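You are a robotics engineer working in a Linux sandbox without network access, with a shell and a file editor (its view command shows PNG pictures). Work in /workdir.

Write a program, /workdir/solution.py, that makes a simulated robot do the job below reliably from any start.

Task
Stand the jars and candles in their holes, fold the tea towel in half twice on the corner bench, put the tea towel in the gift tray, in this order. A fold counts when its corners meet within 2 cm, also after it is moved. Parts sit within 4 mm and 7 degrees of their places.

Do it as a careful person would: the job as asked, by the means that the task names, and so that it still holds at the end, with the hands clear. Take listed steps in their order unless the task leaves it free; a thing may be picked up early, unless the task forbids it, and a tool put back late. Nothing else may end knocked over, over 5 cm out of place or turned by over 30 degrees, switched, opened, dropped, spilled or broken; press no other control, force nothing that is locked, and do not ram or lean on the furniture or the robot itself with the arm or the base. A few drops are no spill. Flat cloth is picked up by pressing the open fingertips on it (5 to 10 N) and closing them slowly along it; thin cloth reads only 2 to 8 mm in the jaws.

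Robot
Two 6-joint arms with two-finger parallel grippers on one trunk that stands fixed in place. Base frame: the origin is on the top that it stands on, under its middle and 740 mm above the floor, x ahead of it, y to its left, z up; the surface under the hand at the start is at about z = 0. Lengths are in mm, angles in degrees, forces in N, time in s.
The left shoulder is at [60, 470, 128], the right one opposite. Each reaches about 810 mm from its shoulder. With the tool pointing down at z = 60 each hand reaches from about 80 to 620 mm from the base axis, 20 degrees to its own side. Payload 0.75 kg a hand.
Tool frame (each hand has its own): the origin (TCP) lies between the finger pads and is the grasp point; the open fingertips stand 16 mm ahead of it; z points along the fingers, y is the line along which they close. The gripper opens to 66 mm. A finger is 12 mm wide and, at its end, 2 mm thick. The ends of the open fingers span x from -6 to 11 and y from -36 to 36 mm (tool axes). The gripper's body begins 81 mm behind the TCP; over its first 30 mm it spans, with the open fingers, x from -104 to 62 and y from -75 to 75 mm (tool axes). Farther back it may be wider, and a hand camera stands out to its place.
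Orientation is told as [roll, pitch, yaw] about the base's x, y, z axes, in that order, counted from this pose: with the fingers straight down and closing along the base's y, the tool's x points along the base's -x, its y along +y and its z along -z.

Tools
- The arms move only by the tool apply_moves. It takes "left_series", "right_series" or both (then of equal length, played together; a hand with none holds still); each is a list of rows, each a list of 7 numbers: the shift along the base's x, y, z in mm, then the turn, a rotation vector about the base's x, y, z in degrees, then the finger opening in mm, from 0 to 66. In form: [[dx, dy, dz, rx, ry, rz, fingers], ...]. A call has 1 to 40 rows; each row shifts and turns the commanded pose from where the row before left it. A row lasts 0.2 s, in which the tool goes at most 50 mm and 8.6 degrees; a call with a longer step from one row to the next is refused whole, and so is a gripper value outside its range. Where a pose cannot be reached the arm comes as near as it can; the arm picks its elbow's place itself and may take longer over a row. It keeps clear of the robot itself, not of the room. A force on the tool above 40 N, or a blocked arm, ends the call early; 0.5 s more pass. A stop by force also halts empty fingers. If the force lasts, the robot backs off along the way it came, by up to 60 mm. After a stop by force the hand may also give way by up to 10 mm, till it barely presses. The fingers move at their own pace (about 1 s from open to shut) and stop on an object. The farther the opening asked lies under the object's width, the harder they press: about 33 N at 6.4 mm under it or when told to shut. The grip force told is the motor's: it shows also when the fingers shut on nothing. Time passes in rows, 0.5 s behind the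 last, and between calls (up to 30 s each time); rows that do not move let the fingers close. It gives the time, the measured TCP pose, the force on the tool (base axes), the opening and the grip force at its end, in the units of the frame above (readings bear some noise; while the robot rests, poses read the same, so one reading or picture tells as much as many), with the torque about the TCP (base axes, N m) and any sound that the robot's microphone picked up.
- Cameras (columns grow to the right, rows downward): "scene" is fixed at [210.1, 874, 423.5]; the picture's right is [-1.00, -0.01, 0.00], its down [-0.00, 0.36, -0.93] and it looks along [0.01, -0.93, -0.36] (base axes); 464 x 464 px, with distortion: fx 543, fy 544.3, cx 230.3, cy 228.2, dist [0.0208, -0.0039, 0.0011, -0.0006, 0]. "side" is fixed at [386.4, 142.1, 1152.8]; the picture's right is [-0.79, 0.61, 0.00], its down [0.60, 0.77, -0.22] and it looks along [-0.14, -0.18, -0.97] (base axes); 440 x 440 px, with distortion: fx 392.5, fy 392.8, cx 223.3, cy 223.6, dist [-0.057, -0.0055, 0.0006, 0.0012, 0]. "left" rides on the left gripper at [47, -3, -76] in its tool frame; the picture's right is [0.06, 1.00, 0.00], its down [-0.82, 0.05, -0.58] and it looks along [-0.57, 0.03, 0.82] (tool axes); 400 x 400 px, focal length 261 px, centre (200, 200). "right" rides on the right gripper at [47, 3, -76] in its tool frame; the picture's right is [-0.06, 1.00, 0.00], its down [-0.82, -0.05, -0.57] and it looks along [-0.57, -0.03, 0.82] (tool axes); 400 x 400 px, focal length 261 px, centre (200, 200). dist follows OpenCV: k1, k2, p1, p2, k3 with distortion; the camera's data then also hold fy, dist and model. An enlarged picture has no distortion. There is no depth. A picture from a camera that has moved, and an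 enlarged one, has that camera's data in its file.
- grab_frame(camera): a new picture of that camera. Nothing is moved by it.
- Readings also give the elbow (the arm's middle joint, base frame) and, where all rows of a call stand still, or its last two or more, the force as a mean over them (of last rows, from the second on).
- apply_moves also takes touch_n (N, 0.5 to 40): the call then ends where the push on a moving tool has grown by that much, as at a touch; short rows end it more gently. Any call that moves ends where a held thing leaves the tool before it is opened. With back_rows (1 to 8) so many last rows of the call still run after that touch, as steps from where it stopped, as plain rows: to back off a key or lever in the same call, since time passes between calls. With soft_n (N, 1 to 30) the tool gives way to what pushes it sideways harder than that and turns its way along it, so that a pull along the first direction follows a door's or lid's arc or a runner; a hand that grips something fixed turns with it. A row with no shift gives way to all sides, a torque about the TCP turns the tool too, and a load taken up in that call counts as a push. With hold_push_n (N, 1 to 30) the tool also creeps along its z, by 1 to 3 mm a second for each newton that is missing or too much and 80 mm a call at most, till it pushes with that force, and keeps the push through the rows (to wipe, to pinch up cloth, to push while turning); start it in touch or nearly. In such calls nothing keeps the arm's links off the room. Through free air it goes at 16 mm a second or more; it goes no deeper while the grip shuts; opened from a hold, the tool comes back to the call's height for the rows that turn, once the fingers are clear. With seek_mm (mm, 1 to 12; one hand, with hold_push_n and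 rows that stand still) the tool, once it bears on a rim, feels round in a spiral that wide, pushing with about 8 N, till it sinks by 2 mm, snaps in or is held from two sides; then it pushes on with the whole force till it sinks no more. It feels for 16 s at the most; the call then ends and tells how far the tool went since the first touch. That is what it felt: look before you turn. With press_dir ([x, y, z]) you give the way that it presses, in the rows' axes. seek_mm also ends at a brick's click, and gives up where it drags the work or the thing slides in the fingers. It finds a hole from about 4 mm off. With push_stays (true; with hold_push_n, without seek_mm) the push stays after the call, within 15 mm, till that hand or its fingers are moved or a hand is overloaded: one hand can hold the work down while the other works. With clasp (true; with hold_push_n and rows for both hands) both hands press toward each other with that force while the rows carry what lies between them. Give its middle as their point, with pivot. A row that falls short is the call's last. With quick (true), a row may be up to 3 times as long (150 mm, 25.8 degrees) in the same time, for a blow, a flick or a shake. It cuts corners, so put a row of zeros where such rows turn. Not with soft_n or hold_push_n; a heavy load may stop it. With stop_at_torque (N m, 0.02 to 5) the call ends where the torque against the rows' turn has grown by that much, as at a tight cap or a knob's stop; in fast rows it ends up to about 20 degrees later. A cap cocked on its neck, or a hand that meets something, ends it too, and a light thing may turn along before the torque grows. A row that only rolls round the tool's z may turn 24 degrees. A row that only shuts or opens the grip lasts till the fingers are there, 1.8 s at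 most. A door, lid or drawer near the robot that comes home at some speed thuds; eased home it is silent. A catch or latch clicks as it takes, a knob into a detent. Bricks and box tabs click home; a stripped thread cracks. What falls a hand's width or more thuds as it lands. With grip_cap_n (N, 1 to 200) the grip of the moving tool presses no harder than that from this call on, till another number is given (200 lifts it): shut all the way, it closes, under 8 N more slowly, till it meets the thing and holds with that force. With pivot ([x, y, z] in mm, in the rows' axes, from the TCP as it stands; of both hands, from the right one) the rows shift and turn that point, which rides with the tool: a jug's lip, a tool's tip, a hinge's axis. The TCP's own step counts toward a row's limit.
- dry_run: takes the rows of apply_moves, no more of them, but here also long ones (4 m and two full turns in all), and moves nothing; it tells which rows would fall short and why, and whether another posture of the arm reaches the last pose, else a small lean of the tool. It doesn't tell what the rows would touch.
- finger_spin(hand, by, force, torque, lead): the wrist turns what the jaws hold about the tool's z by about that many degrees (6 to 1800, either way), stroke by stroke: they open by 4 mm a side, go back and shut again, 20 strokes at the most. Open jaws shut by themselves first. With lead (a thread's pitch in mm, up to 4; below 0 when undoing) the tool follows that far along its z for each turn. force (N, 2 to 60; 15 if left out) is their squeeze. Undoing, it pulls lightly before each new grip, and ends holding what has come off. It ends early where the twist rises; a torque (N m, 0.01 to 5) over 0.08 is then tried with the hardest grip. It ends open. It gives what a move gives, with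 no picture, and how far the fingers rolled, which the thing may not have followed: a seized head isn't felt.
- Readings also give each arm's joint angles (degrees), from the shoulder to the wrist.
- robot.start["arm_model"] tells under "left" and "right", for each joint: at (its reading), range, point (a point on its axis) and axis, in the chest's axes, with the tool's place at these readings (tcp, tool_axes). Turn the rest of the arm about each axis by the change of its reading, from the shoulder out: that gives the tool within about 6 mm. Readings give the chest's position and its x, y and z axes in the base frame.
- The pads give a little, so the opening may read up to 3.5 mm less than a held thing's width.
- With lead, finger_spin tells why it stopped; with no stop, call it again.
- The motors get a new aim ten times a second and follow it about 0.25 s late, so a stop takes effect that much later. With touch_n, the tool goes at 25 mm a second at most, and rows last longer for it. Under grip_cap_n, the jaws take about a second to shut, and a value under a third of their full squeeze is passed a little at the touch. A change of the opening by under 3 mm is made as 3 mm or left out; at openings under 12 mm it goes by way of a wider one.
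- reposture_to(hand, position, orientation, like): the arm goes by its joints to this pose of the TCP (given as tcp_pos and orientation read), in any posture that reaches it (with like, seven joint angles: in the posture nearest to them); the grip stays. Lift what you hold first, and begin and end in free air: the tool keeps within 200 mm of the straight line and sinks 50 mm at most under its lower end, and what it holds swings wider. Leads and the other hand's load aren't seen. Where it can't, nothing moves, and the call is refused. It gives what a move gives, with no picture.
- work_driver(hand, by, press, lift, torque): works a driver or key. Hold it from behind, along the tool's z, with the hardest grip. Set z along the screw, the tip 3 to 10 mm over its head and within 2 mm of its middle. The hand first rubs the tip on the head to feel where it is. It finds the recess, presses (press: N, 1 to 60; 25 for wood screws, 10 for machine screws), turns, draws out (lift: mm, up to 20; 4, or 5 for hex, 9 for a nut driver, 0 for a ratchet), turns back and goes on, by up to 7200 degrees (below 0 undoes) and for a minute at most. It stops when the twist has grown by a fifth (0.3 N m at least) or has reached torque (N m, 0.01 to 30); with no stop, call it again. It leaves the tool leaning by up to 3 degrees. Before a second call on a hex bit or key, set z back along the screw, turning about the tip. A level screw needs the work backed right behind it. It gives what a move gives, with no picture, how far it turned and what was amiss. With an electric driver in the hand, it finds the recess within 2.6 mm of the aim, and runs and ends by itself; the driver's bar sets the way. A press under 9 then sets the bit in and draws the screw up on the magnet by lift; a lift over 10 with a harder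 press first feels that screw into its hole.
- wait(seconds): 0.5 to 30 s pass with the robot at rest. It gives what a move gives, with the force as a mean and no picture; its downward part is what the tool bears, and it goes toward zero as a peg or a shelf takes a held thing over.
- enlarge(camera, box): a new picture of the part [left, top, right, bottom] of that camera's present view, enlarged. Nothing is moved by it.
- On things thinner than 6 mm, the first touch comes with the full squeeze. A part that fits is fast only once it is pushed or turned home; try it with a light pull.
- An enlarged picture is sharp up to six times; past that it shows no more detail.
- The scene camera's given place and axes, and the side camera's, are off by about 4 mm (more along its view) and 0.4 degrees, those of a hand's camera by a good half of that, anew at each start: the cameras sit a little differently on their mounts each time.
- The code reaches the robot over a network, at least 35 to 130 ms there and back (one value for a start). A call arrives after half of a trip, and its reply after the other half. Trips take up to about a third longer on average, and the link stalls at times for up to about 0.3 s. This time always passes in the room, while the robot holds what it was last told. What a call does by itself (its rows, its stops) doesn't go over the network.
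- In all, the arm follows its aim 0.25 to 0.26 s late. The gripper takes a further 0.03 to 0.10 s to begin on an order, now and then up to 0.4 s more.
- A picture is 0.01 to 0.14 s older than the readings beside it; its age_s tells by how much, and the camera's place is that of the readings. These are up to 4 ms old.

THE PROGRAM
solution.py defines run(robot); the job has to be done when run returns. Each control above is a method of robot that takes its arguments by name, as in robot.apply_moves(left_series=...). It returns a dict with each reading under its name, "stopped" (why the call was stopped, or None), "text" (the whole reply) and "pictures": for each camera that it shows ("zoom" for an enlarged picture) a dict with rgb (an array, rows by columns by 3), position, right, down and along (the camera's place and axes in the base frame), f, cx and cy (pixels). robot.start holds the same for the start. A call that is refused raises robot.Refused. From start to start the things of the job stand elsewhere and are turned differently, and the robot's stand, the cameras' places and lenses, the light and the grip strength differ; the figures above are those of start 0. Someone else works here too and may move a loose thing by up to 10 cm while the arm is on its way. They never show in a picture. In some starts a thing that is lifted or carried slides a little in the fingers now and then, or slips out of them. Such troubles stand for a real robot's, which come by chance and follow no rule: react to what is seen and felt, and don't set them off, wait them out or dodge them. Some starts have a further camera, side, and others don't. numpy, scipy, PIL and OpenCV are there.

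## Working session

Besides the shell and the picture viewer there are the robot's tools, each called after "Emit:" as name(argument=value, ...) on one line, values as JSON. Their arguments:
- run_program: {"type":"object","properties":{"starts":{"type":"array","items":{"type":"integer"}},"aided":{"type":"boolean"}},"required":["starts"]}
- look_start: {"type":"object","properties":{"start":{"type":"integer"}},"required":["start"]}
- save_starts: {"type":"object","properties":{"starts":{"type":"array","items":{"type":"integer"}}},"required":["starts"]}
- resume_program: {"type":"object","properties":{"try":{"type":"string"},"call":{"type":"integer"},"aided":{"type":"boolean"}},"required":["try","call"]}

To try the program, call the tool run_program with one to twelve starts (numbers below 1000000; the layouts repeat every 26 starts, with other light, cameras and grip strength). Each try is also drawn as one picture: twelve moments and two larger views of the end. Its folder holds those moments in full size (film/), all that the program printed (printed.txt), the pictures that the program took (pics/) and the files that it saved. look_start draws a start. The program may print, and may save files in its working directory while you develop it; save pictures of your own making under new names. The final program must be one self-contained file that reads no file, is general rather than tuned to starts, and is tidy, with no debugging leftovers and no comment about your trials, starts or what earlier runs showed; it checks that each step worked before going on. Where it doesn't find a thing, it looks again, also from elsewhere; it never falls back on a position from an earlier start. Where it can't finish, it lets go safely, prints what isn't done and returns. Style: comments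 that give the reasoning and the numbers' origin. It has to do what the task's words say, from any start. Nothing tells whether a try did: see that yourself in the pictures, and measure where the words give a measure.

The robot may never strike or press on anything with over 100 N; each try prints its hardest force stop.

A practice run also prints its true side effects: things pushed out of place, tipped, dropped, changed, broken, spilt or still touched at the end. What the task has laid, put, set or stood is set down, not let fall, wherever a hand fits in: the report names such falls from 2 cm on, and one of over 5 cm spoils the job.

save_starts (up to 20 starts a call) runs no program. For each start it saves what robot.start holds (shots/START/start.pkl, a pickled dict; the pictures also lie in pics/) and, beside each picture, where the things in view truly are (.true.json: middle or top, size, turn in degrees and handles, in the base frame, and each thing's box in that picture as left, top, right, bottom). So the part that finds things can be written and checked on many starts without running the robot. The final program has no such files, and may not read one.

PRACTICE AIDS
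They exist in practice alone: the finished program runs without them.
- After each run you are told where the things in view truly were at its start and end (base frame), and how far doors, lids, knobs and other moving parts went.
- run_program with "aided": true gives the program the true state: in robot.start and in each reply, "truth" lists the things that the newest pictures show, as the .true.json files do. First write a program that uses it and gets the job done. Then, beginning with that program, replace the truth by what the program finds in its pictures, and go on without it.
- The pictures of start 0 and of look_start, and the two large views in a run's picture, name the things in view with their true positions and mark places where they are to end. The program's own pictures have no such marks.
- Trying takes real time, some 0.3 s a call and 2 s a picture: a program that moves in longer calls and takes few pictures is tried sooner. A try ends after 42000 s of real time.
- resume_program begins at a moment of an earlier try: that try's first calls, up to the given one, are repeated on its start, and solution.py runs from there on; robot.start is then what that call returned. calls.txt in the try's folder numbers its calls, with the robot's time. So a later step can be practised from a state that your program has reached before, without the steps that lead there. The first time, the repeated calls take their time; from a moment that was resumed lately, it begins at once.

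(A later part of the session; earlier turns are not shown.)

```bash
cd /workdir && cat src/55_parts_sight.py src/45_eyes.py
```

```text
# ---------------------------------------------------------------- seeing jars and candles

PART_RADIUS = {JAR: 19.0, CANDLE: 11.0}
PART_HEIGHT = {JAR: 54.0, CANDLE: 70.0}
# The golden stretch of each part, measured in pictures: the jar's lid and the candle's wax.
GOLDEN = {JAR: (45.0, 54.0), CANDLE: (0.0, 64.6)}
GOLDEN_RADIUS = {JAR: 18.0, CANDLE: 10.9}


class Part:
    """A jar or a candle: the middle of its foot, and its axis."""

    def __init__(self, kind, foot, axis=UP):
        self.kind, self.foot, self.axis = kind, vec(foot), unit(axis)
        self.radius, self.height = PART_RADIUS[kind], PART_HEIGHT[kind]

    def at(self, height):
        return self.foot + height * self.axis

    @property
    def middle(self):
        return self.at(self.height / 2)

    @property
    def lying(self):
        return abs(self.axis[2]) < 0.5

    def outline(self, eye, count=16, whole=False):
        """Points of the golden stretch's outline as seen from `eye`, with the ways along it and inward.

        Seen from above, a lid's skirt mirrors the bench and may not show as gold: it is left out."""
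        low, high = (self.at(height) for height in GOLDEN[self.kind])
        radius = GOLDEN_RADIUS[self.kind]
        aside = np.cross(self.axis, np.cross(eye - low, self.axis))
        near, across = unit(aside), np.cross(self.axis, unit(aside))
        graze = np.arccos(min(radius / max(norm(aside), 1e-6), 0.999))
        shares = np.linspace(-0.94, 0.94, count)
        points, along = [], []
        ends = [(low, -self.axis), (high, self.axis)]
        if self.kind == JAR and not whole and unit(eye - high) @ self.axis > 0.6:
            ends, shares = ends[1:], np.linspace(-0.97, 0.97, 2 * count)
        for middle, outward in ends:
            # Of an end whose face shows, the far rim is the outline; else it is the near rim.
            angles = np.pi + shares * (np.pi - graze) if (eye - middle) @ outward > 0 else shares * graze
            spokes = np.outer(np.cos(angles), near) + np.outer(np.sin(angles), across)
            points.append(middle + radius * spokes)
            along.append(np.cross(self.axis, spokes))
        for side in (1, -1):
            spoke = np.cos(graze) * near + side * np.sin(graze) * across
            heights = np.linspace(0.9, 0.1, count // 2 if self.kind == CANDLE else 1)
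            points.append(low + radius * spoke + np.outer(heights, high - low))
            along.append(np.tile(self.axis, (len(heights), 1)))
        points = np.vstack(points)
        inward = (low + high) / 2 - points
        return points, np.vstack(along), inward / np.linalg.norm(inward, axis=1, keepdims=True)

    def mask(self, picture):
        pixels = picture.lens.pixels(self.outline(picture.lens.place, whole=True)[0])
        mask = np.zeros(picture.free.shape, np.uint8)
        cv2.fillConvexPoly(mask, cv2.convexHull(np.round(np.nan_to_num(pixels)).astype(np.int32)), 1)
        return mask > 0


def fit_part(picture, changed, spread, spans, held=False):
    """Fits changed(x), a part, to the golden edges; gives it and the share of its outline that was found."""
    goldness, gold = picture.goldness, picture.gold
    # The fingers may hide what lies beyond them, but not the outline of what is between them.
    clear = shrink(picture.free, 1) | held

    def outline(x):
        points, along, inward = changed(x).outline(picture.lens.place)
        return [picture.lens.pixels(points + step) for step in (0, 0.2 * along, 0.2 * inward)]

    def measure(pixels, normals, span):
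        offsets, valid = find_edges(goldness, pixels, normals, span, 4)
        inside, outside = (pixels + (offsets + step)[:, None] * normals for step in (2.5, -2.5))
        return offsets, valid & (sample(gold, inside) > 0.5) & (sample(gold, outside) < 0.5) & (
            sample(clear, outside) > 0.9)

    x, _, on_edge = fit_edges(outline, measure, np.zeros(len(spread)), spread, spans)
    return changed(x), on_edge.mean()


def standing_parts(picture, level=3.0):
    """The parts in a picture that stand upright near that level: between bench and board, if not given.

    A part may stand wherever all of its golden stretch falls on gold. Lids go first, as a
    candle also fits within a lid's picture."""
    gold = picture.gold
    if gold.sum() < 30:
        return []
    spots = picture.lens.on_level(np.argwhere(gold)[:, ::-1], 60)
    plan = Plan(np.clip(spots.min(0) - 30, (0, -700, 0), 700), np.clip(spots.max(0) + 30, (60, -640, 0), 760), 2.0)
    unexplained, found = gold.copy(), []
    for kind, heights in ((JAR, (47, 54)), (CANDLE, (17, 35, 51, 63))):
        inner = disc((GOLDEN_RADIUS[kind] - 0.5) / plan.step).astype(np.float32)

        def cover(mask):
            return np.mean([cv2.filter2D(plan.draw(picture.lens, mask, level + height), -1, inner / inner.sum())
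                            for height in heights], axis=0)

        fits = cover(gold)
        while True:
            fresh = cover(unexplained)
            _, best, _, cell = cv2.minMaxLoc((fits + fresh) * (fits > 0.86) * (fresh > 0.4))
            if best == 0:
                break
            rough = vec(plan.place(cell), level)
            part, share = fit_part(picture, lambda x: Part(kind, rough + x), [6, 6, 3], (5, 4, 3, 2))
            fits[np.linalg.norm(plan.xy - rough[:2], axis=2) < PART_RADIUS[kind]] = 0
            if share > 0.42:
                found.append(part)
                unexplained &= ~grow(part.mask(picture), 2)
    return found


def lying_part(picture, gold, kind, near):
    """The best match for a part lying near that place, and how good it is: up to 1.

    Gold has to fill the golden stretch and end round it; a jar has its jam below that."""
    low, high = GOLDEN[kind]
    radius = PART_RADIUS[kind]
    spots = lambda along, across: list(product(along, radius * vec(across)))
    length = np.linspace(low + 2, high - 2, 6)
    marks = [(gold, 1.0, spots(length, [-0.7, 0, 0.7])),
             (gold, -1.0, spots(length, [-1.3, 1.3]) + spots([low - 5, high + 5], [-0.7, -0.3, 0.3, 0.7]))]
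    if kind == JAR:
        jam = blur(picture.jam, 1.5)
        marks = [(gold, 0.55, marks[0][2]), (gold, -0.5, marks[1][2]),
                 (jam, 0.6, spots([4, 12, 20, 38], [-0.8, -0.4, 0, 0.4, 0.8])), (jam, -0.3, spots([4, 20, 36], [-1.3, 1.3]))]
    best = vec(near[:2], 0)
    for step, turns in ((4, range(0, 360, 15)), (1, range(-12, 13, 3))):
        tries = best + np.array(list(product(step * np.arange(-4, 5), step * np.arange(-4, 5), turns)))
        middles, axes = raised(tries, near[2]), np.array([toward(angle) for angle in tries[:, 2]])
        aside = np.cross(axes, unit(picture.lens.place - near))
        aside /= np.linalg.norm(aside, axis=1, keepdims=True)
        scores = sum(weight * sample(image, picture.lens.pixels(np.array(
            [middles + (along - (low + high) / 2) * axes + across * aside for along, across in points]))).mean(0)
            for image, weight, points in marks)
        best = tries[scores.argmax()]
    return Part(kind, vec(best[:2], near[2]) - (low + high) / 2 * toward(best[2]), toward(best[2])), scores.max()


def lying_parts(picture, standing, level=3.0):
    """The parts that lie on their side, among the gold that those `standing` leave unexplained."""
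    gold, found = picture.gold, []
    for part in standing:
        gold &= ~grow(part.mask(picture), 2)
    for piece in pieces(gold, 30)[:6]:
        pixel = np.argwhere(piece).mean(0)[::-1]
        part, score = max((lying_part(picture, blur(gold, 1.5), kind, picture.lens.on_level(pixel, level + PART_RADIUS[kind]))
                           for kind in (JAR, CANDLE)), key=lambda match: match[1])
        if score > 0.55 and 0 < part.foot[0] < WALL_X:
            found.append(part)
    return found


def wick_shows(picture, candle):
    """Whether the wick stands out from the wax at that end, which the picture has to show from the front."""
    aside = np.cross(UP, candle.axis)
    spots = candle.at(GOLDEN[CANDLE][1]) + Plan((-5, -5), (5.1, 5.1), 0.5).xy @ np.array([aside, UP])
    return sample(picture.gold, picture.lens.pixels(spots)).mean() < 0.96


def outline_match(picture, gold, part):
    """1 where the part's outline has gold inside it and none outside, all the way round."""
    points, along, inward = part.outline(picture.lens.place, 8)
    pixels, ahead, inner = picture.lens.pixels(np.array([points, points + along, points + inward]))
    normals = (ahead - pixels)[:, ::-1] * [1, -1]
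    normals *= 4 * np.sign(((inner - pixels) * normals).sum(1))[:, None] / np.linalg.norm(normals, axis=1)[:, None]
    inside, outside = sample(gold, np.array([pixels + normals, pixels - normals]))
    return np.mean(inside - outside)


def held_part(picture, kind, grip_height):
    """The part between the jaws, in tool axes, or None. It may have slid or swung about the pads."""
    place, axes = picture.tool
    gold = blur(picture.gold, 2.5)

    def changed(x):
        axis = turn_y(x[2]) @ -UP
        return Part(kind, place + axes @ (vec(x[0], 0, x[1]) - grip_height * axis), axes @ axis)

    def score(x):
        return outline_match(picture, gold, changed(x)) - 0.002 * abs(x[2]) - 0.002 * abs(x[1])

    # A lid alone tells too little of the jar's lean, so a jar is taken to hang straight.
    swings = kind == CANDLE
    best = max((vec(x, slid, swung) for x in range(-3, 10, 3) for slid in range(-9, 19, 3)
                for swung in (range(-42, 43, 6) if swings else [0])), key=score)
    best = max((best + (x, slid, swung) for x in range(-2, 3) for slid in (-2, 0, 2)
                for swung in (range(-4, 5, 2) if swings else [0])), key=score)
    if score(best) < 0.45:
        return None
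    part, _ = fit_part(picture, lambda x: changed(best + x), [1.5, 2, 2 if swings else 0.2], (4, 3, 2), held=True)
    return Part(kind, (part.foot - place) @ axes, part.axis @ axes)


def golden_top(picture, part):
    """The share of the part's top that shows as gold."""
    spots = part.at(GOLDEN[part.kind][1]) + raised(np.vstack([circle(12) * 0.7, circle(6) * 0.35]), 0) * part.radius
    return sample(picture.gold, picture.lens.pixels(spots)).mean()


# ---------------------------------------------------------------- the hand cameras

CAMERA_PLACE = {LEFT: vec(47, -3, -76), RIGHT: vec(47, 3, -76)}
# The middle of what the open fingers leave clear in a hand camera's picture, in tool axes.
CLEAR_VIEW = unit(vec(-0.38, 0, 0.92))


def looking_at(hand, eye, target, facing):
    """The tool pose with the camera at `eye` and `target` in clear view, its far side toward `facing`."""
    axes = tool_axes(facing)
    now, wanted = axes @ CLEAR_VIEW, unit(target - eye)
    axes = turn(unit(np.cross(now, wanted)) * np.degrees(np.arccos(np.clip(now @ wanted, -1, 1)))) @ axes
    return eye - axes @ CAMERA_PLACE[hand], axes


class Eyes:
    """Takes the hand cameras' pictures, and keeps the tray and the arms' errors up to date by them."""

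    def __init__(self, body):
        self.body, self.robot = body, body.robot
        self.survey = Survey(body)
        self.mount, self.room, self.tint = {}, {}, dict.fromkeys(HANDS)
        for hand in HANDS:
            shot = self.robot.start["pictures"][hand]
            told = Rotation.from_matrix(np.array([shot["right"], shot["down"], shot["along"]]).T).as_matrix()
            self.mount[hand] = [CAMERA_PLACE[hand].copy(), body.arm[hand].read_axes.T @ told]
            picture = self.picture(hand, shot)
            self.measure_mount(picture)
            clear = np.pad(~picture.fingers(66), 1)
            self.room[hand] = (ndimage.distance_transform_edt(clear) - ndimage.distance_transform_edt(~clear))[1:-1, 1:-1]

    @property
    def tray(self):
        return self.survey.tray

    def measure_mount(self, picture):
        offset, share = camera_offset(picture)
        if share > 0.7:
            self.mount[picture.hand][0] += offset
        return share > 0.7

    def lens(self, hand, tool, shot):
        (place, axes), (mount_place, mount_axes) = tool, self.mount[hand]
        return Lens(place + axes @ mount_place, axes @ mount_axes, shot["f"], vec(shot["cx"], shot["cy"]))

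    def picture(self, hand, shot):
        arm = self.body.arm[hand]
        picture = Picture(hand, shot["rgb"], self.lens(hand, arm.pose, shot), arm.pose, arm.opening, self.tint[hand])
        picture.shot, picture.read_pose = shot, (arm.read_place, arm.read_axes)
        return picture

    def refresh(self, picture):
        picture.tool = self.body.arm[picture.hand].bias.true_pose(*picture.read_pose)
        picture.lens = self.lens(picture.hand, picture.tool, picture.shot)

    def look(self, hand, points=None, margin=0.0):
        """A new picture; with `points`, enlarged to hold them and `margin` mm around them."""
        if points is not None:
            shot = self.robot.start["pictures"][hand]
            size = shot["rgb"].shape[0]
            lens = self.lens(hand, self.body.arm[hand].pose, shot)
            around = np.reshape(points, (-1, 1, 3)) + margin * raised(circle(8), 0)
            pixels = np.clip(np.nan_to_num(lens.pixels(around.reshape(-1, 3))), 0, size)
            low, high = pixels.min(0), pixels.max(0)
            side = int(np.clip((high - low).max(), size / 5, size))
            left, top = np.clip((low + high - side) / 2, 0, size - side).astype(int).tolist()
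            if side < 0.9 * size:
                reply = self.robot.enlarge(camera=hand, box=[left, top, left + side, top + side])
                return self.picture(hand, reply["pictures"]["zoom"])
        return self.picture(hand, self.robot.grab_frame(camera=hand)["pictures"][hand])

    def room_in_view(self, hand, pose, points):
        """How many pixels the worst of `points` would lie clear of the open fingers and the picture's rim."""
        lens = self.lens(hand, pose, self.robot.start["pictures"][hand])
        return sample(self.room[hand], lens.pixels(np.array(points)), -300.0).min()

    def look_at_tray(self, hand):
        corners = TRAY_HALF * [[1, 1], [1, -1], [-1, -1], [-1, 1]]
        return self.look(hand, self.tray.to_base(corners, TRAY_TOP), 40)

    def track_tray(self, picture, least=60):
        """Learns from a picture that shows the tray where it is expected; says whether it did."""
        spread = np.sqrt(np.diag(self.survey.doubt(picture)))
        fit = lambda start: fit_tray(picture, self.tray, 3 * spread + [1, 1, 1, 5, 5, 5], (12, 9, 6, 4, 2.5), start)
        best = fit(np.zeros(6))
        if best[3] < 0.9:
            best = max(best, fit(self.aim_at_tray(picture, self.tray)), key=lambda result: result[2])
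        change, information, count, share = best
        if count < least or share < 0.62 or self.survey.surprise(picture, change, information) > 40:
            return False
        self.survey.learn(picture, change, information)
        self.refresh(picture)
        return True

    @staticmethod
    def aim_at_tray(picture, tray):
        """The camera's turn that best lays the tray's outline over the wood in the picture."""
        own = Plan(-TRAY_HALF + 4, TRAY_HALF, 10.0).xy.reshape(-1, 2)
        points = tray.to_base(own, TRAY_TOP)
        rim, outward = box_sides(0, TRAY_HALF, 20)
        around = tray.to_base(rim + 14 * outward, TRAY_TOP / 2)
        wood = blur(1.0 * picture.wood - picture.bench, 1.5)

        def score(turned):
            lens = picture.lens.moved(vec(picture.lens.axes @ turned, 0, 0, 0))
            return sample(wood, lens.pixels(points)).sum() - 2 * sample(wood, lens.pixels(around)).sum()

        best = np.zeros(3)
        for step, count in ((2.0, 4), (0.7, 2)):
            steps = step * np.arange(-count, count + 1)
            best = max((best + (a, b, c) for a in steps for b in steps for c in (-1.5 * step, 0, 1.5 * step)), key=score)
        return vec(picture.lens.axes @ best, 0, 0, 0)

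    def find_tray(self, picture):
        """Looks for the tray anywhere in the picture; says whether it was found."""
        fits = []
        for pose in search_tray(picture):
            _, _, count, share = fit = fit_tray(picture, Tray(pose), [3, 3, 3, 25, 25, 12], (12, 9, 6, 4, 2.5))
            if count > 90 and share > 0.68:
                fits.append((count * share ** 2, pose, fit))
        if not fits:
            return False
        _, pose, (change, information, _, _) = max(fits, key=lambda entry: entry[0])
        self.survey.restart_tray(pose)
        self.survey.learn(picture, change, information)
        self.refresh(picture)
        return True
```

```bash
cd /workdir && cat src/10_core.py src/20_motion.py
```

```text
from itertools import combinations, product

import numpy as np
import cv2
from scipy import ndimage
from scipy.optimize import least_squares, linear_sum_assignment
from scipy.spatial.transform import Rotation, Slerp

# All lengths are in mm, all angles in degrees, all places in the base frame.

LEFT, RIGHT = "left", "right"
HANDS = (LEFT, RIGHT)
SIDE = {LEFT: 1, RIGHT: -1}
OTHER = {LEFT: RIGHT, RIGHT: LEFT}
UP = np.array([0.0, 0.0, 1.0])


class Trouble(Exception):
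    """A step did not work, and trying it again did not help."""


# ---------------------------------------------------------------- geometry

def vec(*parts):
    return np.hstack(parts).astype(float)


def on_bench(v):
    return vec(v[:2], 0)


def norm(v):
    return float(np.linalg.norm(v))


def unit(v):
    return np.asarray(v, float) / max(norm(v), 1e-9)


def wrap(angle):
    return (angle + 180.0) % 360.0 - 180.0


def heading(v):
    return float(np.degrees(np.arctan2(v[1], v[0])))


def toward(angle):
    return np.array([np.cos(np.radians(angle)), np.sin(np.radians(angle)), 0.0])


def turn(rotvec):
    return cv2.Rodrigues(np.radians(np.asarray(rotvec, float)))[0]


def rotvec(matrix):
    return Rotation.from_matrix(matrix).as_rotvec(degrees=True)


def turn_y(angle):
    return turn([0, angle, 0])


def turn_z(angle):
    return turn([0, 0, angle])


FINGERS_DOWN = np.diag([-1.0, 1.0, -1.0])


def tool_axes(yaw, lean=0.0):
    """Tool axes with the hand camera facing `yaw` and the fingers leaning that way by `lean`.

    The lean is about the closing line, so both fingertips stay at one height."""
    return turn_z(yaw) @ turn_y(-lean) @ FINGERS_DOWN


# ---------------------------------------------------------------- arm kinematics

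# From robot.start["arm_model"]: the elbow lies 300 mm along and 60 mm ahead of the upper arm,
# the wrist's middle 300 mm beyond it and the TCP 200 mm beyond that.
SHOULDER = {hand: vec(60, 470 * SIDE[hand], 128) for hand in HANDS}
UPPER_ARM, FOREARM, HAND_LENGTH = vec(60, 0, 300), 300.0, 200.0
FINGERTIP = 16.0
# The joints' ranges with a margin. The shoulder leans back by 28 degrees at most, which keeps
# the elbow off the wall and the cabinet; the wrist stays off its singular straight posture.
JOINT_LOW = vec(-40, -28, 19, -145, 12, -168)
JOINT_HIGH = vec(115, 67, 163, 145, 122, 168)


def links(hand, q):
    """The axes of each link, and the places of elbow, wrist and TCP, at joint angles q."""
    s = -SIDE[hand]
    frames = [turn_z(s * q[0])]
    for step in (turn_y(q[1]), turn_y(q[2]), turn_z(s * q[3]), turn_y(q[4]), turn_z(s * q[5])):
        frames.append(frames[-1] @ step)
    elbow = SHOULDER[hand] + frames[1] @ UPPER_ARM
    wrist = elbow + FOREARM * frames[2][:, 2]
    return frames, elbow, wrist, wrist + HAND_LENGTH * frames[5][:, 2]


def joints(hand, place, axes):
    """Joint angles (elbow up) for a TCP pose; beyond reach, those of the stretched arm."""
    s = -SIDE[hand]
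    w = place - HAND_LENGTH * axes[:, 2] - SHOULDER[hand]
    upper = norm(UPPER_ARM)
    bend = np.arccos(np.clip((w @ w - upper ** 2 - FOREARM ** 2) / (2 * upper * FOREARM), -1, 1))
    rise = np.arctan2(np.hypot(w[0], w[1]), w[2]) - np.arctan2(
        FOREARM * np.sin(bend), upper + FOREARM * np.cos(bend))
    q1 = np.degrees(rise - np.arctan2(UPPER_ARM[0], UPPER_ARM[2]))
    pitch = np.degrees(rise + bend)
    m = (turn_z(heading(w)) @ turn_y(pitch)).T @ axes
    return vec(s * heading(w), q1, pitch - q1, s * heading(m[:, 2]),
               np.degrees(np.arccos(np.clip(m[2, 2], -1, 1))), s * heading((-m[2, 0], m[2, 1])))


def joint_margin(hand, place, axes):
    """Degrees left to the nearest end of a joint's range; below 0 if out of reach."""
    q = joints(hand, place, axes)
    return float(min((q - JOINT_LOW).min(), (JOINT_HIGH - q).min()))


def joint_lag(hand, q):
    """How far each joint's command stands from the joint: by weight, and either way by friction.

    Fitted to resting readings: both grow with the lever of the links that a joint carries."""
    frames, *places = links(hand, q)
    elbow, wrist, tcp = ((place - SHOULDER[hand]) @ frames[0][:, 0] / 400 for place in places)
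    outer = 0.77 * wrist + 0.23 * tcp
    sag = vec(0, 0.45 * elbow + 0.9 * outer, 0.55 * (outer - elbow), 0, 0, 0)
    return -sag, vec(0.1, 0.42, 0.1, 0.06, 0.2, 0.08) + vec(0, 0.47, 0.8, 0, 0, 0) * abs(sag)


# The hand as balls (x, y, z, radius) in tool axes, from the given sizes and from pictures: one shut
# finger from its tip on; then the rail, motor, hand camera, the wide mount opposite to it, and wrist.
FINGER_BALLS = np.array([[4, 1, 8, 9], [2, 10, -15, 17], [-2, 17, -42, 25]], float)
HAND_BALLS = np.array([[-10, 55, -75, 38], [-10, -55, -75, 38], [-12, 0, -80, 38], [-15, 0, -115, 42],
                       [48, 0, -78, 18], [-65, 0, -120, 25], [-100, 0, -110, 28], [0, 0, -160, 45],
                       [0, 0, -200, 45]], float)
# The trunk: a post 100 mm high, and a mast that leans back from it.
TRUNK_BALLS = np.array([[0, 0, z, 52] for z in (10, 45, 80)] + [[-0.3 * z, 0, 100 + z, 28] for z in range(30, 500, 35)])


def arm_balls(hand, place, axes, opening):
    _, elbow, wrist, _ = links(hand, joints(hand, place, axes))
    finger = FINGER_BALLS + [0, opening / 2, 0, 0]
    own = np.vstack([finger, finger * [1, -1, 1, 1], HAND_BALLS])
    forearm = [vec(wrist + share * (elbow - wrist), 35) for share in np.linspace(0.15, 1, 7)]
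    return np.vstack([np.c_[place + own[:, :3] @ axes.T, own[:, 3]], forearm])


def ball_gap(these, those):
    return float((np.linalg.norm(these[:, None, :3] - those[:, :3], axis=2) - these[:, 3:] - those[:, 3]).min())


def clearance(poses, opening=66.0):
    """The least gap that arms in these poses leave to each other and to the trunk."""
    balls = [arm_balls(hand, *pose, opening) for hand, pose in poses.items()]
    return min(ball_gap(these, those) for these, those in combinations(balls + [TRUNK_BALLS], 2))


# ---------------------------------------------------------------- moving

ROW_TIME, ROW_TURN, MAX_ROWS = 0.2, 7.8, 40


def parked(hand):
    return vec(300, 330 * SIDE[hand], 280), tool_axes(0)


class Arm:
    """One arm: its last reading, and how far each joint's command stands ahead of it (its play).

    The command itself is never told. For each joint, a Kalman filter over the play and the
    friction's size learns both from where the free arm comes to rest."""

    def __init__(self, hand):
        self.hand = hand
        self.play, self.friction = np.zeros(6), np.ones(6)
        self.doubt = np.tile(np.diag([1.0, 0.25 ** 2]), (6, 1, 1))
        self.asked_opening = None
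        self.bias = PoseBias(hand)

    def read(self, reply):
        get = lambda name: reply[f"{self.hand}_{name}"]
        self.read_place = vec(get("tcp_pos"))
        self.read_axes = Rotation.from_euler("xyz", get("orientation"), degrees=True).as_matrix() @ FINGERS_DOWN
        self.force = vec(get("wrist_force"))
        self.opening = get("opening")
        self.grip = get("grasp_force")
        if self.asked_opening is None:
            self.asked_opening = 0.0 if self.grip > 5 else min(self.opening, 66.0)

    @property
    def pose(self):
        return self.bias.true_pose(self.read_place, self.read_axes)

    @property
    def place(self):
        return self.pose[0]

    @property
    def axes(self):
        return self.pose[1]

    def command(self, q):
        frames, _, _, tcp = links(self.hand, q + joint_lag(self.hand, q)[0] + self.play)
        return tcp, frames[5]

    def rows(self, poses, opening):
        """Rows that take the arm through `poses` (as read), with the joints' lag allowed for."""
        q = joints(self.hand, self.read_place, self.read_axes)
        place, axes = self.command(q)
        rows, play = [], self.play
        for pose in poses:
            next_q = joints(self.hand, *pose)
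            friction = joint_lag(self.hand, next_q)[1] * self.friction
            self.play = np.clip(self.play + 5 * (next_q - q), -friction, friction)
            next_place, next_axes = self.command(next_q)
            rows.append(vec(next_place - place, rotvec(next_axes @ axes.T), opening).tolist())
            q, place, axes = next_q, next_place, next_axes
        self.play = play
        return rows

    def moved(self, rows, reply, bearing):
        """Takes a move's reply; what the rows asked and the joints did not follow is their play."""
        before = expected = joints(self.hand, self.read_place, self.read_axes)
        place, axes = self.command(before)
        for row in rows:
            place, axes = place + row[:3], turn(row[3:6]) @ axes
            asked = joints(self.hand, place, axes)
            weight, friction = joint_lag(self.hand, expected)
            way = np.clip((asked - weight - expected) / (friction * self.friction), -1, 1)
            expected = asked - weight - way * friction * self.friction
        self.read(reply)
        self.asked_opening = rows[-1][6]
        q = joints(self.hand, self.read_place, self.read_axes)
        weight, friction = joint_lag(self.hand, q)
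        self.play = asked - q - weight
        if reply["stopped"]:
            self.play = np.clip(-weight, -friction, friction)
        elif not bearing:
            self.doubt[:, 0, 0] += (0.15 * friction) ** 2 * (abs(q - before).sum() / 20 + 0.1)
            for j in range(6):
                if abs(q[j] - before[j]) > 0.08 and abs(way[j]) > 0.9:
                    self.learn_play(j, np.sign(way[j]) * friction[j])
                elif abs(self.play[j]) > friction[j] * self.friction[j]:
                    self.learn_play(j, np.sign(self.play[j]) * friction[j])

    def learn_play(self, j, edge):
        """Joint j was dragged along, so its play is truly at this edge of the friction's band."""
        slopes, noise = vec(1, edge), (0.3 * abs(edge) + 0.02) ** 2
        surprise = self.play[j] - edge * self.friction[j]
        if surprise ** 2 > 6 * (slopes @ self.doubt[j] @ slopes + noise):
            # The robot has shifted the command by itself, as it does to keep up a push.
            self.doubt[j, 0, 0] += 25 * surprise ** 2
        gain = self.doubt[j] @ slopes / (slopes @ self.doubt[j] @ slopes + noise)
        self.doubt[j] -= np.outer(gain, slopes @ self.doubt[j])
        self.play[j] -= gain[0] * surprise
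        self.friction[j] = np.clip(self.friction[j] + gain[1] * surprise, 0.4, 1.8)


class Body:
    """Moves the two arms along straight lines between true poses."""

    def __init__(self, robot):
        self.robot = robot
        self.arm = {hand: Arm(hand) for hand in HANDS}
        for arm in self.arm.values():
            arm.read(robot.start)

    def apply(self, series, bearing=False, **options):
        """Plays rows for one hand or both; gives why they were stopped, or None.

        `bearing` tells that the move ends against something, which says nothing about friction."""
        parts = np.max([[np.ceil(max(norm(row[:3]) / 49.5, norm(row[3:6]) / 8.5, 1)) for row in rows]
                        for rows in series.values()], axis=0).astype(int).tolist()
        series = {hand: [[v / n for v in row[:6]] + row[6:] for row, n in zip(rows, parts) for _ in range(n)]
                  for hand, rows in series.items()}
        count = len(next(iter(series.values())))
        for first in range(0, count, MAX_ROWS):
            part = {hand: rows[first:first + MAX_ROWS] for hand, rows in series.items()}
            reply = self.robot.apply_moves(**{f"{hand}_series": rows for hand, rows in part.items()}, **options)
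            for hand, arm in self.arm.items():
                if hand in part:
                    arm.moved(part[hand], reply, bearing or "hold_push_n" in options)
                else:
                    arm.read(reply)
            self.reply = reply
            if reply["stopped"]:
                return reply["stopped"]
        return None

    def follow(self, paths, speed=220.0, opening=None, rest=1, **options):
        """Takes each hand in `paths` through its list of (place, axes), the hands in step."""
        knots = {}
        for hand, path in paths.items():
            arm = self.arm[hand]
            places, axes = zip((arm.read_place, arm.read_axes), *(arm.bias.read_pose(*pose) for pose in path))
            knots[hand] = np.array(places), Rotation.from_matrix(np.array(axes))
        length = np.max([np.maximum(np.linalg.norm(np.diff(places, axis=0), axis=1) / (speed * ROW_TIME),
                                    np.degrees((turns[1:] * turns[:-1].inv()).magnitude()) / ROW_TURN)
                         for places, turns in knots.values()], axis=0)
        times = vec(0, np.cumsum(np.maximum(length, 1e-3)))
        ticks = np.linspace(0, times[-1], int(np.ceil(times[-1])) + 1)[1:]
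        series = {}
        for hand, (places, turns) in knots.items():
            arm = self.arm[hand]
            poses = zip(np.array([np.interp(ticks, times, column) for column in places.T]).T,
                        Slerp(times, turns)(ticks).as_matrix())
            asked = arm.asked_opening if opening is None else opening
            series[hand] = arm.rows(poses, asked) + [[0] * 6 + [asked]] * rest
        return self.apply(series, **options)

    def move(self, hand, place, axes=None, **options):
        axes = self.arm[hand].axes if axes is None else axes
        return self.follow({hand: [(vec(place), axes)]}, **options)

    def route(self, hand, goal, height, spread):
        """Up to `height`, outward by `spread`, by the joints to the same beside the goal, and in to it."""
        ends = [(vec(place[:2], max(place[2], height)), axes) for place, axes in (self.arm[hand].pose, goal)]
        floor = min(place[2] for place, _ in ends)
        aside = [joints(hand, place + [0, SIDE[hand] * spread, 0], axes) for place, axes in ends]
        between = [links(hand, q) for q in np.linspace(*aside, 14)]
        between = [(vec(tcp[:2], max(tcp[2], floor)), frames[5]) for frames, _, _, tcp in between]
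        return [ends[0]] + between + [ends[1], goal]

    def travel(self, goals, height=150.0, **options):
        """Moves to the poses in `goals`, not sideways below `height`, and keeps the arms apart.

        Up there the joints go straight to their goal, so no joint leaves its range on the way."""
        still = {hand: self.arm[hand].pose for hand in HANDS if hand not in goals}
        for spread, lift in ((0, 0), (70, 0), (150, 0), (150, 120), (240, 120)):
            paths = {hand: self.route(hand, goal, height + lift, spread) for hand, goal in goals.items()}
            gaps = [clearance({**still, **dict(zip(paths, poses))}, 40) for poses in zip(*paths.values())]
            if min(gaps) >= min(20, gaps[0] - 3, gaps[-1] - 3):
                return self.follow(paths, **options)
        raise Trouble("the arms are in each other's way")

    def park(self, hands=HANDS, **options):
        return self.travel({hand: parked(hand) for hand in hands}, **options)

    def settle(self, goals, tolerance=2.0, tries=3, **options):
        """Moves to the poses in `goals` and takes up what the soft joints leave over."""
        for _ in range(tries):
            stopped = self.follow({hand: [pose] for hand, pose in goals.items()}, rest=1, **options)
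            goals = {hand: pose for hand, pose in goals.items()
                     if norm(self.arm[hand].place - pose[0]) > tolerance}
            if stopped or not goals:
                return stopped
        return None

    def shift(self, shifts, rows=1, **options):
        """Shifts the command as it stands, as is needed while a hand bears on something."""
        return self.apply({hand: [vec(vec(by) / rows, 0, 0, 0, self.arm[hand].asked_opening).tolist()] * rows
                           for hand, by in shifts.items()}, **options)

    def fingers(self, hands, openings, **options):
        return self.apply({hand: [[0] * 6 + [float(o)] for o in openings] for hand in hands}, **options)
```

```bash
cd /workdir && cat src/50_survey.py src/52_tray_move.py src/75_site.py exp/base.py exp/k4.py
```

```text
# ---------------------------------------------------------------- finding the tray and the arms' errors

# Places of the camera, and rolls of the wrist, from which each hand looks at the tray. They
# spread over the postures in which the hand will work.
SURVEY_VIEWS = {
    RIGHT: [((330, -330, 300), 80), ((250, -230, 260), 0), ((330, -200, 300), -80), ((240, -120, 300), -130)],
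    LEFT: [((300, 180, 330), -100), ((380, 60, 300), -50), ((270, 30, 220), 0), ((380, 60, 300), 60),
           ((280, 160, 300), 110)]}
OVERVIEWS = [((270, -330, 380), 0), ((250, -200, 380), 0), ((270, -450, 380), 0), ((330, -300, 330), -40)]


def view_pose(hand, eye, target, roll):
    """The reachable way of looking at `target` from near `eye` with the wrist nearest to `roll`."""
    for pull in (0, 0.15, 0.3, 0.5):
        nearer = eye + pull * vec((target - eye)[:2], 0)
        poses = [looking_at(hand, nearer, target, facing) for facing in range(0, 360, 10)]
        poses = [pose for pose in poses if joint_margin(hand, *pose) > 3]
        if poses:
            return min(poses, key=lambda pose: abs(joints(hand, *pose)[5] - roll))
    return None


def locate_tray(body, eyes):
    for place, yaw in OVERVIEWS:
        body.travel({RIGHT: (vec(place), tool_axes(yaw))}, opening=66)
        picture = eyes.look(RIGHT)
        if eyes.tint[RIGHT] is None:
            eyes.tint[RIGHT] = picture.tint
        if eyes.find_tray(picture):
            return
    raise Trouble("the gift tray is not to be seen")


def survey_arms(body, eyes):
    body.park([LEFT], opening=66)
    eyes.tint[LEFT] = eyes.look(LEFT).tint
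    locate_tray(body, eyes)
    for hand in (RIGHT, LEFT):
        for eye, roll in SURVEY_VIEWS[hand]:
            pose = view_pose(hand, vec(eye), vec(eyes.tray.pose[:2], TRAY_TOP), roll)
            if pose is not None:
                body.travel({hand: pose})
                eyes.track_tray(eyes.look_at_tray(hand))
        body.park([hand])


# ---------------------------------------------------------------- moving the tray

# For each wall of the bay, in the tray's frame: where the open fingers bear on it, its outward
# direction, and the ways in which the tray follows from there without turning or slipping off.
PULLS = [(vec(0, 33), 90, (60, 75, 90, 105, 120)), (vec(0, -147), 270, (255, 270, 285)),
         (vec(120, -7), 0, (0, -15, -30)), (vec(-120, -7), 180, (180, 195, 210))]
# The nearest walls seen stand this far ahead and to the right.
WALL_X, WALL_Y = 640.0, -615.0
# The middle of the fingertips' ends, in tool axes.
TIP = vec(3.7, 0, FINGERTIP)


def tip_at(place, axes):
    return vec(place) - axes @ TIP, axes


def lifted(pose, by):
    return pose[0] + by * UP, pose[1]


def pull_tray(body, eyes, cost):
    """Hooks the right hand's fingers into the bay and draws the tray to where `cost` of it is least."""
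    for _ in range(4):
        tray, choices = eyes.tray, []
        for (spot, wall, angles), facing, length in product(PULLS, (0, 180), range(20, 261, 10)):
            # The fingertips pass over a folded towel in the bay, and still reach 9 mm below the rim.
            out, axes = toward(tray.pose[2] + wall), tool_axes(tray.pose[2] + wall + facing)
            hook = tray.to_base(spot, 15) - 9 * out
            for angle in angles:
                way = toward(tray.pose[2] + angle)
                # The soft arm trails by some 6 mm under the tray's drag.
                path = [tip_at(place, axes) for place in (hook - 10 * out, hook, hook + (length + 6) * way)]
                margin = min(joint_margin(RIGHT, *pose) for pose in (lifted(path[0], 80), *path))
                choices.append((cost(Tray(tray.pose + length * way)) + 0.1 * length + 10 * max(4 - margin, 0)
                                + 0.02 * facing * -out[1], path, out))
        best, path, out = min(choices, key=lambda choice: choice[0])
        if best > cost(tray) - 20:
            return
        body.travel({RIGHT: lifted(path[0], 45), LEFT: parked(LEFT)}, opening=66)
        body.settle({RIGHT: lifted(path[0], 22)}, speed=80)
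        if not body.move(RIGHT, *path[0], speed=40, touch_n=10):
            body.follow({RIGHT: path[1:]}, speed=70, bearing=True)
        arm = body.arm[RIGHT]
        body.follow({RIGHT: [(arm.place - 6 * out + rise * UP, arm.axes) for rise in (0, 100)]}, speed=100)
        locate_tray(body, eyes)


def make_room(body, eyes, leftmost):
    """Draws the tray aside till all of it lies to the right of `leftmost`, as far as there is room."""
    def cost(tray):
        corners = tray.to_base(TRAY_HALF * [[1, 1], [1, -1], [-1, -1], [-1, 1]], 0)
        holes = tray.to_base([at for _, at in HOLES], 0)
        # The right arm's foot reaches to x = 170; a hand over a hole stands out by 125 mm.
        beyond = vec(175 - corners[:, 0].min(), corners[:, 0].max() - WALL_X + 25,
                     WALL_Y + 45 - corners[:, 1].min(), WALL_Y + 130 - holes[:, 1].min())
        return max(corners[:, 1].max() - leftmost, 0) + 3 * np.maximum(beyond, 0).sum()

    if eyes.tray.to_base(box_sides(0, TRAY_HALF, 2)[0], 0)[:, 1].max() > leftmost + 20:
        pull_tray(body, eyes, cost)


# ---------------------------------------------------------------- the room left for the towel

# The board's rim is 10 mm high; a candle on it or in its hole reaches up to 80 mm.
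BOARD_TOP, PARTS_TOP = 10.0, 80.0


def rectangle(middle, angle, half, count=12):
    return vec(middle[:2], 0) + raised(box_sides(0, vec(half), count)[0] / 0.975, 0) @ turn_z(angle).T


def cheapest(choices, costs, lack):
    """The choice for which cost and `lack` are least together; the latter is slow to work out."""
    best = (np.inf, None)
    for index in np.argsort(costs):
        if costs[index] >= best[0]:
            break
        best = min(best, (costs[index] + lack(choices[index]), choices[index]), key=lambda entry: entry[0])
    return best[1]


class Site:
    """What the towel and the hands have to keep clear of: tray, board, parts, trunk and wall."""

    def __init__(self, eyes):
        self.eyes = eyes
        self.plan = Plan((0, -100), (660, 620), 2.0)
        self.board = np.zeros(self.plan.shape, bool)
        self.from_board = np.full(self.plan.shape, 500.0)
        self.loose_parts = []

    def notice(self, picture):
        """Marks the board where the picture shows its tan, and clears it where it shows bench or towel."""
        seen = self.plan.draw(picture.lens, shrink(picture.free & (picture.light > 35), 2), BOARD_TOP) > 0.99
        warmth = self.plan.draw(picture.lens, blur(picture.warmth, 1.0), BOARD_TOP)
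        yellow = self.plan.draw(picture.lens, picture.yellow, BOARD_TOP)
        tan = seen & (warmth > 0.11) & (yellow > -0.12) & (self.eyes.tray.distance(self.plan.xy) > 150)
        board = self.board & ~(seen & (warmth < 0.07)) | tan
        for piece in pieces(grow(shrink(board, 3), 3), 1000)[:1]:
            hull = cv2.convexHull(border(piece))
            self.board = cv2.fillConvexPoly(np.zeros(self.plan.shape, np.uint8), hull, 1) > 0
            self.from_board = distance_to(self.board) - distance_to(~self.board)
            self.from_board *= self.plan.step

    @property
    def board_edge(self):
        return np.min(self.plan.xy[self.board][:, 1], initial=250.0)

    def board_gap(self, points):
        return sample(self.from_board, self.plan.cell(points), 300.0)

    def gap(self, points):
        """Level distance to the nearest thing. Cloth may brush the board, which is low and empty."""
        points = np.asarray(points)
        return np.min([self.eyes.tray.distance(points), self.board_gap(points) + 6, WALL_X - points[..., 0],
                       np.linalg.norm(points[..., :2], axis=-1) - 55], axis=0)

    def room(self, hand, pose, opening):
        """The least gap that an arm in this pose leaves to any of these things."""
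        balls, tray = arm_balls(hand, *pose, opening), self.eyes.tray
        places, radii = balls[:, :3], balls[:, 3]
        tall = [(tray.to_base(at, 0), PART_RADIUS[kind]) for kind, at in HOLES]
        tall += [(part.foot, part.radius + 5) for part in self.loose_parts]
        prisms = [(np.maximum(tray.distance(places), -tray.distance(places, BAY_MIDDLE, BAY_HALF)), TRAY_TOP),
                  (self.board_gap(places), BOARD_TOP)]
        prisms += [(np.linalg.norm((places - foot)[:, :2], axis=1) - radius, PARTS_TOP) for foot, radius in tall]
        gaps = [np.hypot(np.maximum(beside, 0), np.maximum(places[:, 2] - top, 0)) - radii for beside, top in prisms]
        # The balls behind the fingers are some 15 mm larger than the hand.
        above_bench = (places[:, 2] - radii)[2 * len(FINGER_BALLS):] + 15
        return min(np.min(gaps), above_bench.min(), (WALL_X - places[:, 0] - radii).min(), ball_gap(balls, TRUNK_BALLS))

    def lack(self, steps, opening):
        """By how many mm or degrees the worst of these sets of poses is out of reach or too near to something."""
        return max(max(2 - joint_margin(hand, *pose), 5 - self.room(hand, pose, opening), 0)
                   + max(8 - clearance(poses, opening), 0) for poses in steps for hand, pose in poses.items())

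    def crowding(self, middles, angle, half):
        """How badly a rectangle of cloth at each of these places would run against something."""
        gaps = self.gap(np.asarray(middles)[..., None, :] + rectangle((0, 0), angle, half, 16))
        return np.maximum(14 - gaps.min(-1), 0) ** 2 / 14 + 0.05 * np.maximum(40 - gaps.min(-1), 0)

    def way_for(self, half, start, goal, handles):
        """The least crowded way for a rectangle of cloth between two poses (middle, angle).

        It goes in steps of up to 10 degrees and 30 mm, and keeps its `handles` well within reach."""
        plan = Plan((120, -200), (470, 300), 10.0)
        turned = wrap(goal[1] - start[1])
        angles = start[1] + turned * vec([0] * 4, np.linspace(0, 1, int(abs(turned) / 10) + 2), [1] * 4)
        effort = 0.15 * (np.mgrid[-3:4, -3:4] ** 2).sum(0)
        totals = [np.linalg.norm(plan.points(0) - start[0], axis=2) ** 2]
        for angle in angles:
            cost = self.crowding(plan.points(0), angle, half)
            for hand, handle in handles.items():
                places = plan.points(0) + turn_z(angle) @ handle
                cost += np.maximum(170 - np.linalg.norm(places, axis=2), 0)
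                cost += np.maximum(np.linalg.norm(places - on_bench(SHOULDER[hand]), axis=2) - 590, 0)
            totals.append(cost + ndimage.grey_erosion(totals[-1], structure=-effort, mode="nearest"))
        way = [goal]
        for total, angle in zip(totals[:0:-1], angles[::-1]):
            step = ((plan.points(0) - way[-1][0]) ** 2).sum(2) / plan.step ** 2
            way.append((plan.points(0).reshape(-1, 3)[(total + 0.15 * step + 1e3 * (step > 19)).argmin()], angle))
        return [start] + way[::-1]

    def best_ways(self, ways, opening):
        """Picks from each hand's list of (cost, poses) so that all is within reach and keeps clear.

        Gives the poses for each hand, and by how many mm or degrees the best choice still falls short."""
        def lack(hand, poses):
            return (max(2 - min(joint_margin(hand, *pose) for pose in poses), 0)
                    + max(5 - min(self.room(hand, pose, opening) for pose in poses), 0))

        ranked = [sorted(((cost + 10 * (short := lack(hand, poses)), short, poses) for cost, poses in options),
                         key=lambda way: way[0])[:20] for hand, options in ways.items()]
        best = (np.inf, np.inf, None)
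        for choice in sorted(product(*ranked), key=lambda choice: sum(way[0] for way in choice)):
            cost, short = (sum(way[i] for way in choice) for i in (0, 1))
            if cost >= best[0]:
                break
            paths = dict(zip(ways, (way[2] for way in choice)))
            close = max(10 - min(clearance(dict(zip(paths, poses)), opening) for poses in zip(*paths.values())), 0)
            best = min(best, (cost + 10 * close, short + close, paths), key=lambda entry: entry[0])
        return best[2], best[1]

    def lane(self):
        """The middle and heading of the roomiest place for the flat towel that both hands reach, and the gap it leaves."""
        def gap(y, angle):
            return self.gap(rectangle((320, y), angle, (LENGTH / 2, WIDTH / 2), 24)).min()

        def score(place):
            room = gap(*place)
            return min(room, 15) + 0.2 * min(room, 45) - 0.1 * abs(place[0] - 20) - 0.4 * abs(place[1])

        y, angle = max(product(range(-60, 171, 4), range(-12, 13, 2)), key=score)
        return vec(320, y, 0), float(angle), gap(y, angle)
def startno(): return int(os.getcwd().split('start')[-1])
def setup(robot,cal=None):
    global S,b,e,L,R
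    S=Spy(robot); b=Body(S); L,R=b.arm[LEFT],b.arm[RIGHT]
    if cal is None:
        e=Eyes(b); survey_arms(b,e); save_cal(); return
    st=pickle.load(open('/workdir/shots/0/start.pkl','rb'))
    e=Eyes.__new__(Eyes); e.body,e.robot=b,S; e.survey=Survey(b); _f=type('F',(),{'start':st}); e.room=Eyes(Body(_f)).room
    e.mount,e.tint,e.survey.covariance,tp,terms=pickle.load(open(f'/workdir/runs/{cal}_start{startno()}/cal.pkl','rb'))[:5]
    e.survey.tray=Tray(tp); S.start=dict(S.start); S.start['pictures']={h:st['pictures'][h] for h in HANDS}
    for h in HANDS: b.arm[h].bias.terms=terms[h]
    save_cal()
def save_cal():
    pickle.dump((e.mount,e.tint,e.survey.covariance,e.tray.pose,{h:b.arm[h].bias.terms for h in HANDS}),open(f'cal.pkl','wb'))
def keep(pic):
    pickle.dump(dict(hand=pic.hand,lens=(pic.lens.place,pic.lens.axes,pic.lens.focal,pic.lens.centre),tool=pic.tool,opening=b.arm[pic.hand].opening,tint=pic.tint,truth=S.truth),open(f'k{S.np:03d}.pkl','wb')); pic.n=S.np; return pic
_look=Eyes.look
Eyes.look=lambda self,*a,**k: keep(_look(self,*a,**k))
def note(*a):
    with open('notes.txt','a') as f: print(f'#{S.n} t{S.clock:.0f}',*a,file=f)
def truth_line():
    try: C=S.corners()
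    except Exception: return ''
    return ' '.join('(%d,%d,%d)'%tuple(c) for c in C)+' gaps '+str([int(norm(C[i]-C[j])) for i,j in((0,1),(3,2),(0,3),(1,2),(0,2),(1,3))])
_clook=ClothHands.look
def clook(self,*a,**k):
    c=_clook(self,*a,**k); note('LOOK',[p.n for p in c.pictures],truth_line()); return c
ClothHands.look=clook
def short(v):
    if isinstance(v,dict): return '{'+', '.join(f'{str(k)[0]}:{short(x)}' for k,x in v.items())+'}'
    if isinstance(v,(list,tuple)): return '['+short(v[0])+('..' if len(v)>2 else ',')+short(v[-1])+']' if len(v)>1 else '['+''.join(map(short,v))+']'
    if isinstance(v,np.ndarray): return '' if v.ndim>1 else '('+','.join('%.0f'%x for x in v)+')' if v.ndim else '%.1f'%v
    if isinstance(v,float): return '%.1f'%v
    if isinstance(v,Corner): return f'C{v.side}{short(v.at(0))}L{v.length:.0f}'
    if isinstance(v,Half): return 'Half'+short(v.middle)+'a%.0f '%v.top.angle+' '.join(k[0]+'%.0f/%.0f'%(getattr(v,k)[1],getattr(v,k)[-1]) for k in ('end_gap','side_gap','crease'))
    if isinstance(v,Layer): return f'Layer{short(v.origin)}a{v.angle:.1f}n{len(v.own)}'
    return str(v) if isinstance(v,(int,str,bool,np.bool_,type(None))) else type(v).__name__
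def spy(cls,*names):
    for name in names:
        def make(f,name=name):
            def g(self,*a,**k):
                r=f(self,*a,**k); note(name,*map(short,a),'->',short(r),'open',L.opening,R.opening); return r
            return g
        setattr(cls,name,make(getattr(cls,name)))
_apply=Body.apply
def apply_(self,*a,**k):
    r=_apply(self,*a,**k)
    if r: note('STOP',r[:90])
    return r
Body.apply=apply_
_mh=Folder.measure_half
def mh(self,*a):
    r=_mh(self,*a); note('HALF',[S.np],short(r),truth_line()); return r
Folder.measure_half=mh
spy(Packer,'take_quarter','lay_in_bay')
_mq=Packer.measure_quarter
def mq(self,*a):
    r=_mq(self,*a); note('QUARTER',[S.np],r and (short(r.middle),int(r.angle),int(r.width),int(r.length),round(r.fill,2)),truth_line()); return r
Packer.measure_quarter=mq
_bw=Site.best_ways
def bw(self,*a):
    r=_bw(self,*a)
    if r[1]>0.5: note('SHORT',list(a[0]),'%.0f'%r[1],[(int(joint_margin(h,*p[0])),int(min(self.room(h,q,a[1]) for q in p))) for h,p in r[0].items()])
    return r
Site.best_ways=bw
def keep_site(): save_cal(); pickle.dump(t.site.from_board,open('site.pkl','wb'))
def begin(robot,cal=None):
    global t,g
    setup(robot,cal); t=Packer(b,e); g=Goods(b,e)
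    if cal: t.site.from_board=pickle.load(open(f'/workdir/runs/{cal}_start{startno()}/site.pkl','rb')); t.site.board=t.site.from_board<0; t.lane_middle,t.lane_angle,t.lane_gap=t.site.lane(); keep_site(); return
    p=g.view(*BOARD_VIEWS[0]); t.site.notice(p); t.site.loose_parts=standing_parts(p); t.lane_middle,t.lane_angle,t.lane_gap=t.site.lane()
    note('GAP',t.lane_gap)
    global home; home=e.tray.pose.copy(); make_room(b,e,min(-200,t.site.board_edge-420)); note('TRAY',home,e.tray.pose,t.site.board_edge)
    cloth=t.clear_tray(); g.choose_handover(lambda q:np.minimum(t.room(q),cloth.distance(q))); note('HANDOVER',g.handover)
    try: g.stand_all(); t.site.loose_parts=[]
    except Trouble as x: note('TROUBLE',x)
    t.survey(); note('PARTS DONE; GAP',t.lane_gap)
    keep_site()
def run(robot):
    try:
        begin(robot)
        for k in range(3):
            layer=t.spread(); note('FLAT',short(layer),t.lane_middle,t.lane_angle,t.lane_gap); keep_site()
            m=t.fold_across(layer)
            if m is None: continue
            half=t.measure_half(m,t.lane_angle-90)
            if half and all(not abs(c-196)>10 for c in half.crease.values()): break
        else: raise Trouble('no half')
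        goal=t.turn_half(half)
        half=t.square_up(t.measure_half(*goal))
        for k in range(2):
            if t.fold_over(half): break
            half=t.measure_half(*goal)
        else: raise Trouble('no quarter')
        q=t.measure_quarter(half.top.at(LENGTH/4,WIDTH/4),half.top.angle+90)
        bay=t.lay_in_bay(t.take_quarter(q))
        t.measure_quarter(e.tray.to_base(BAY_MIDDLE,0),bay.angle-90,RIGHT,12.0)
    except Trouble as x: note('TROUBLE',x); print(x)
```

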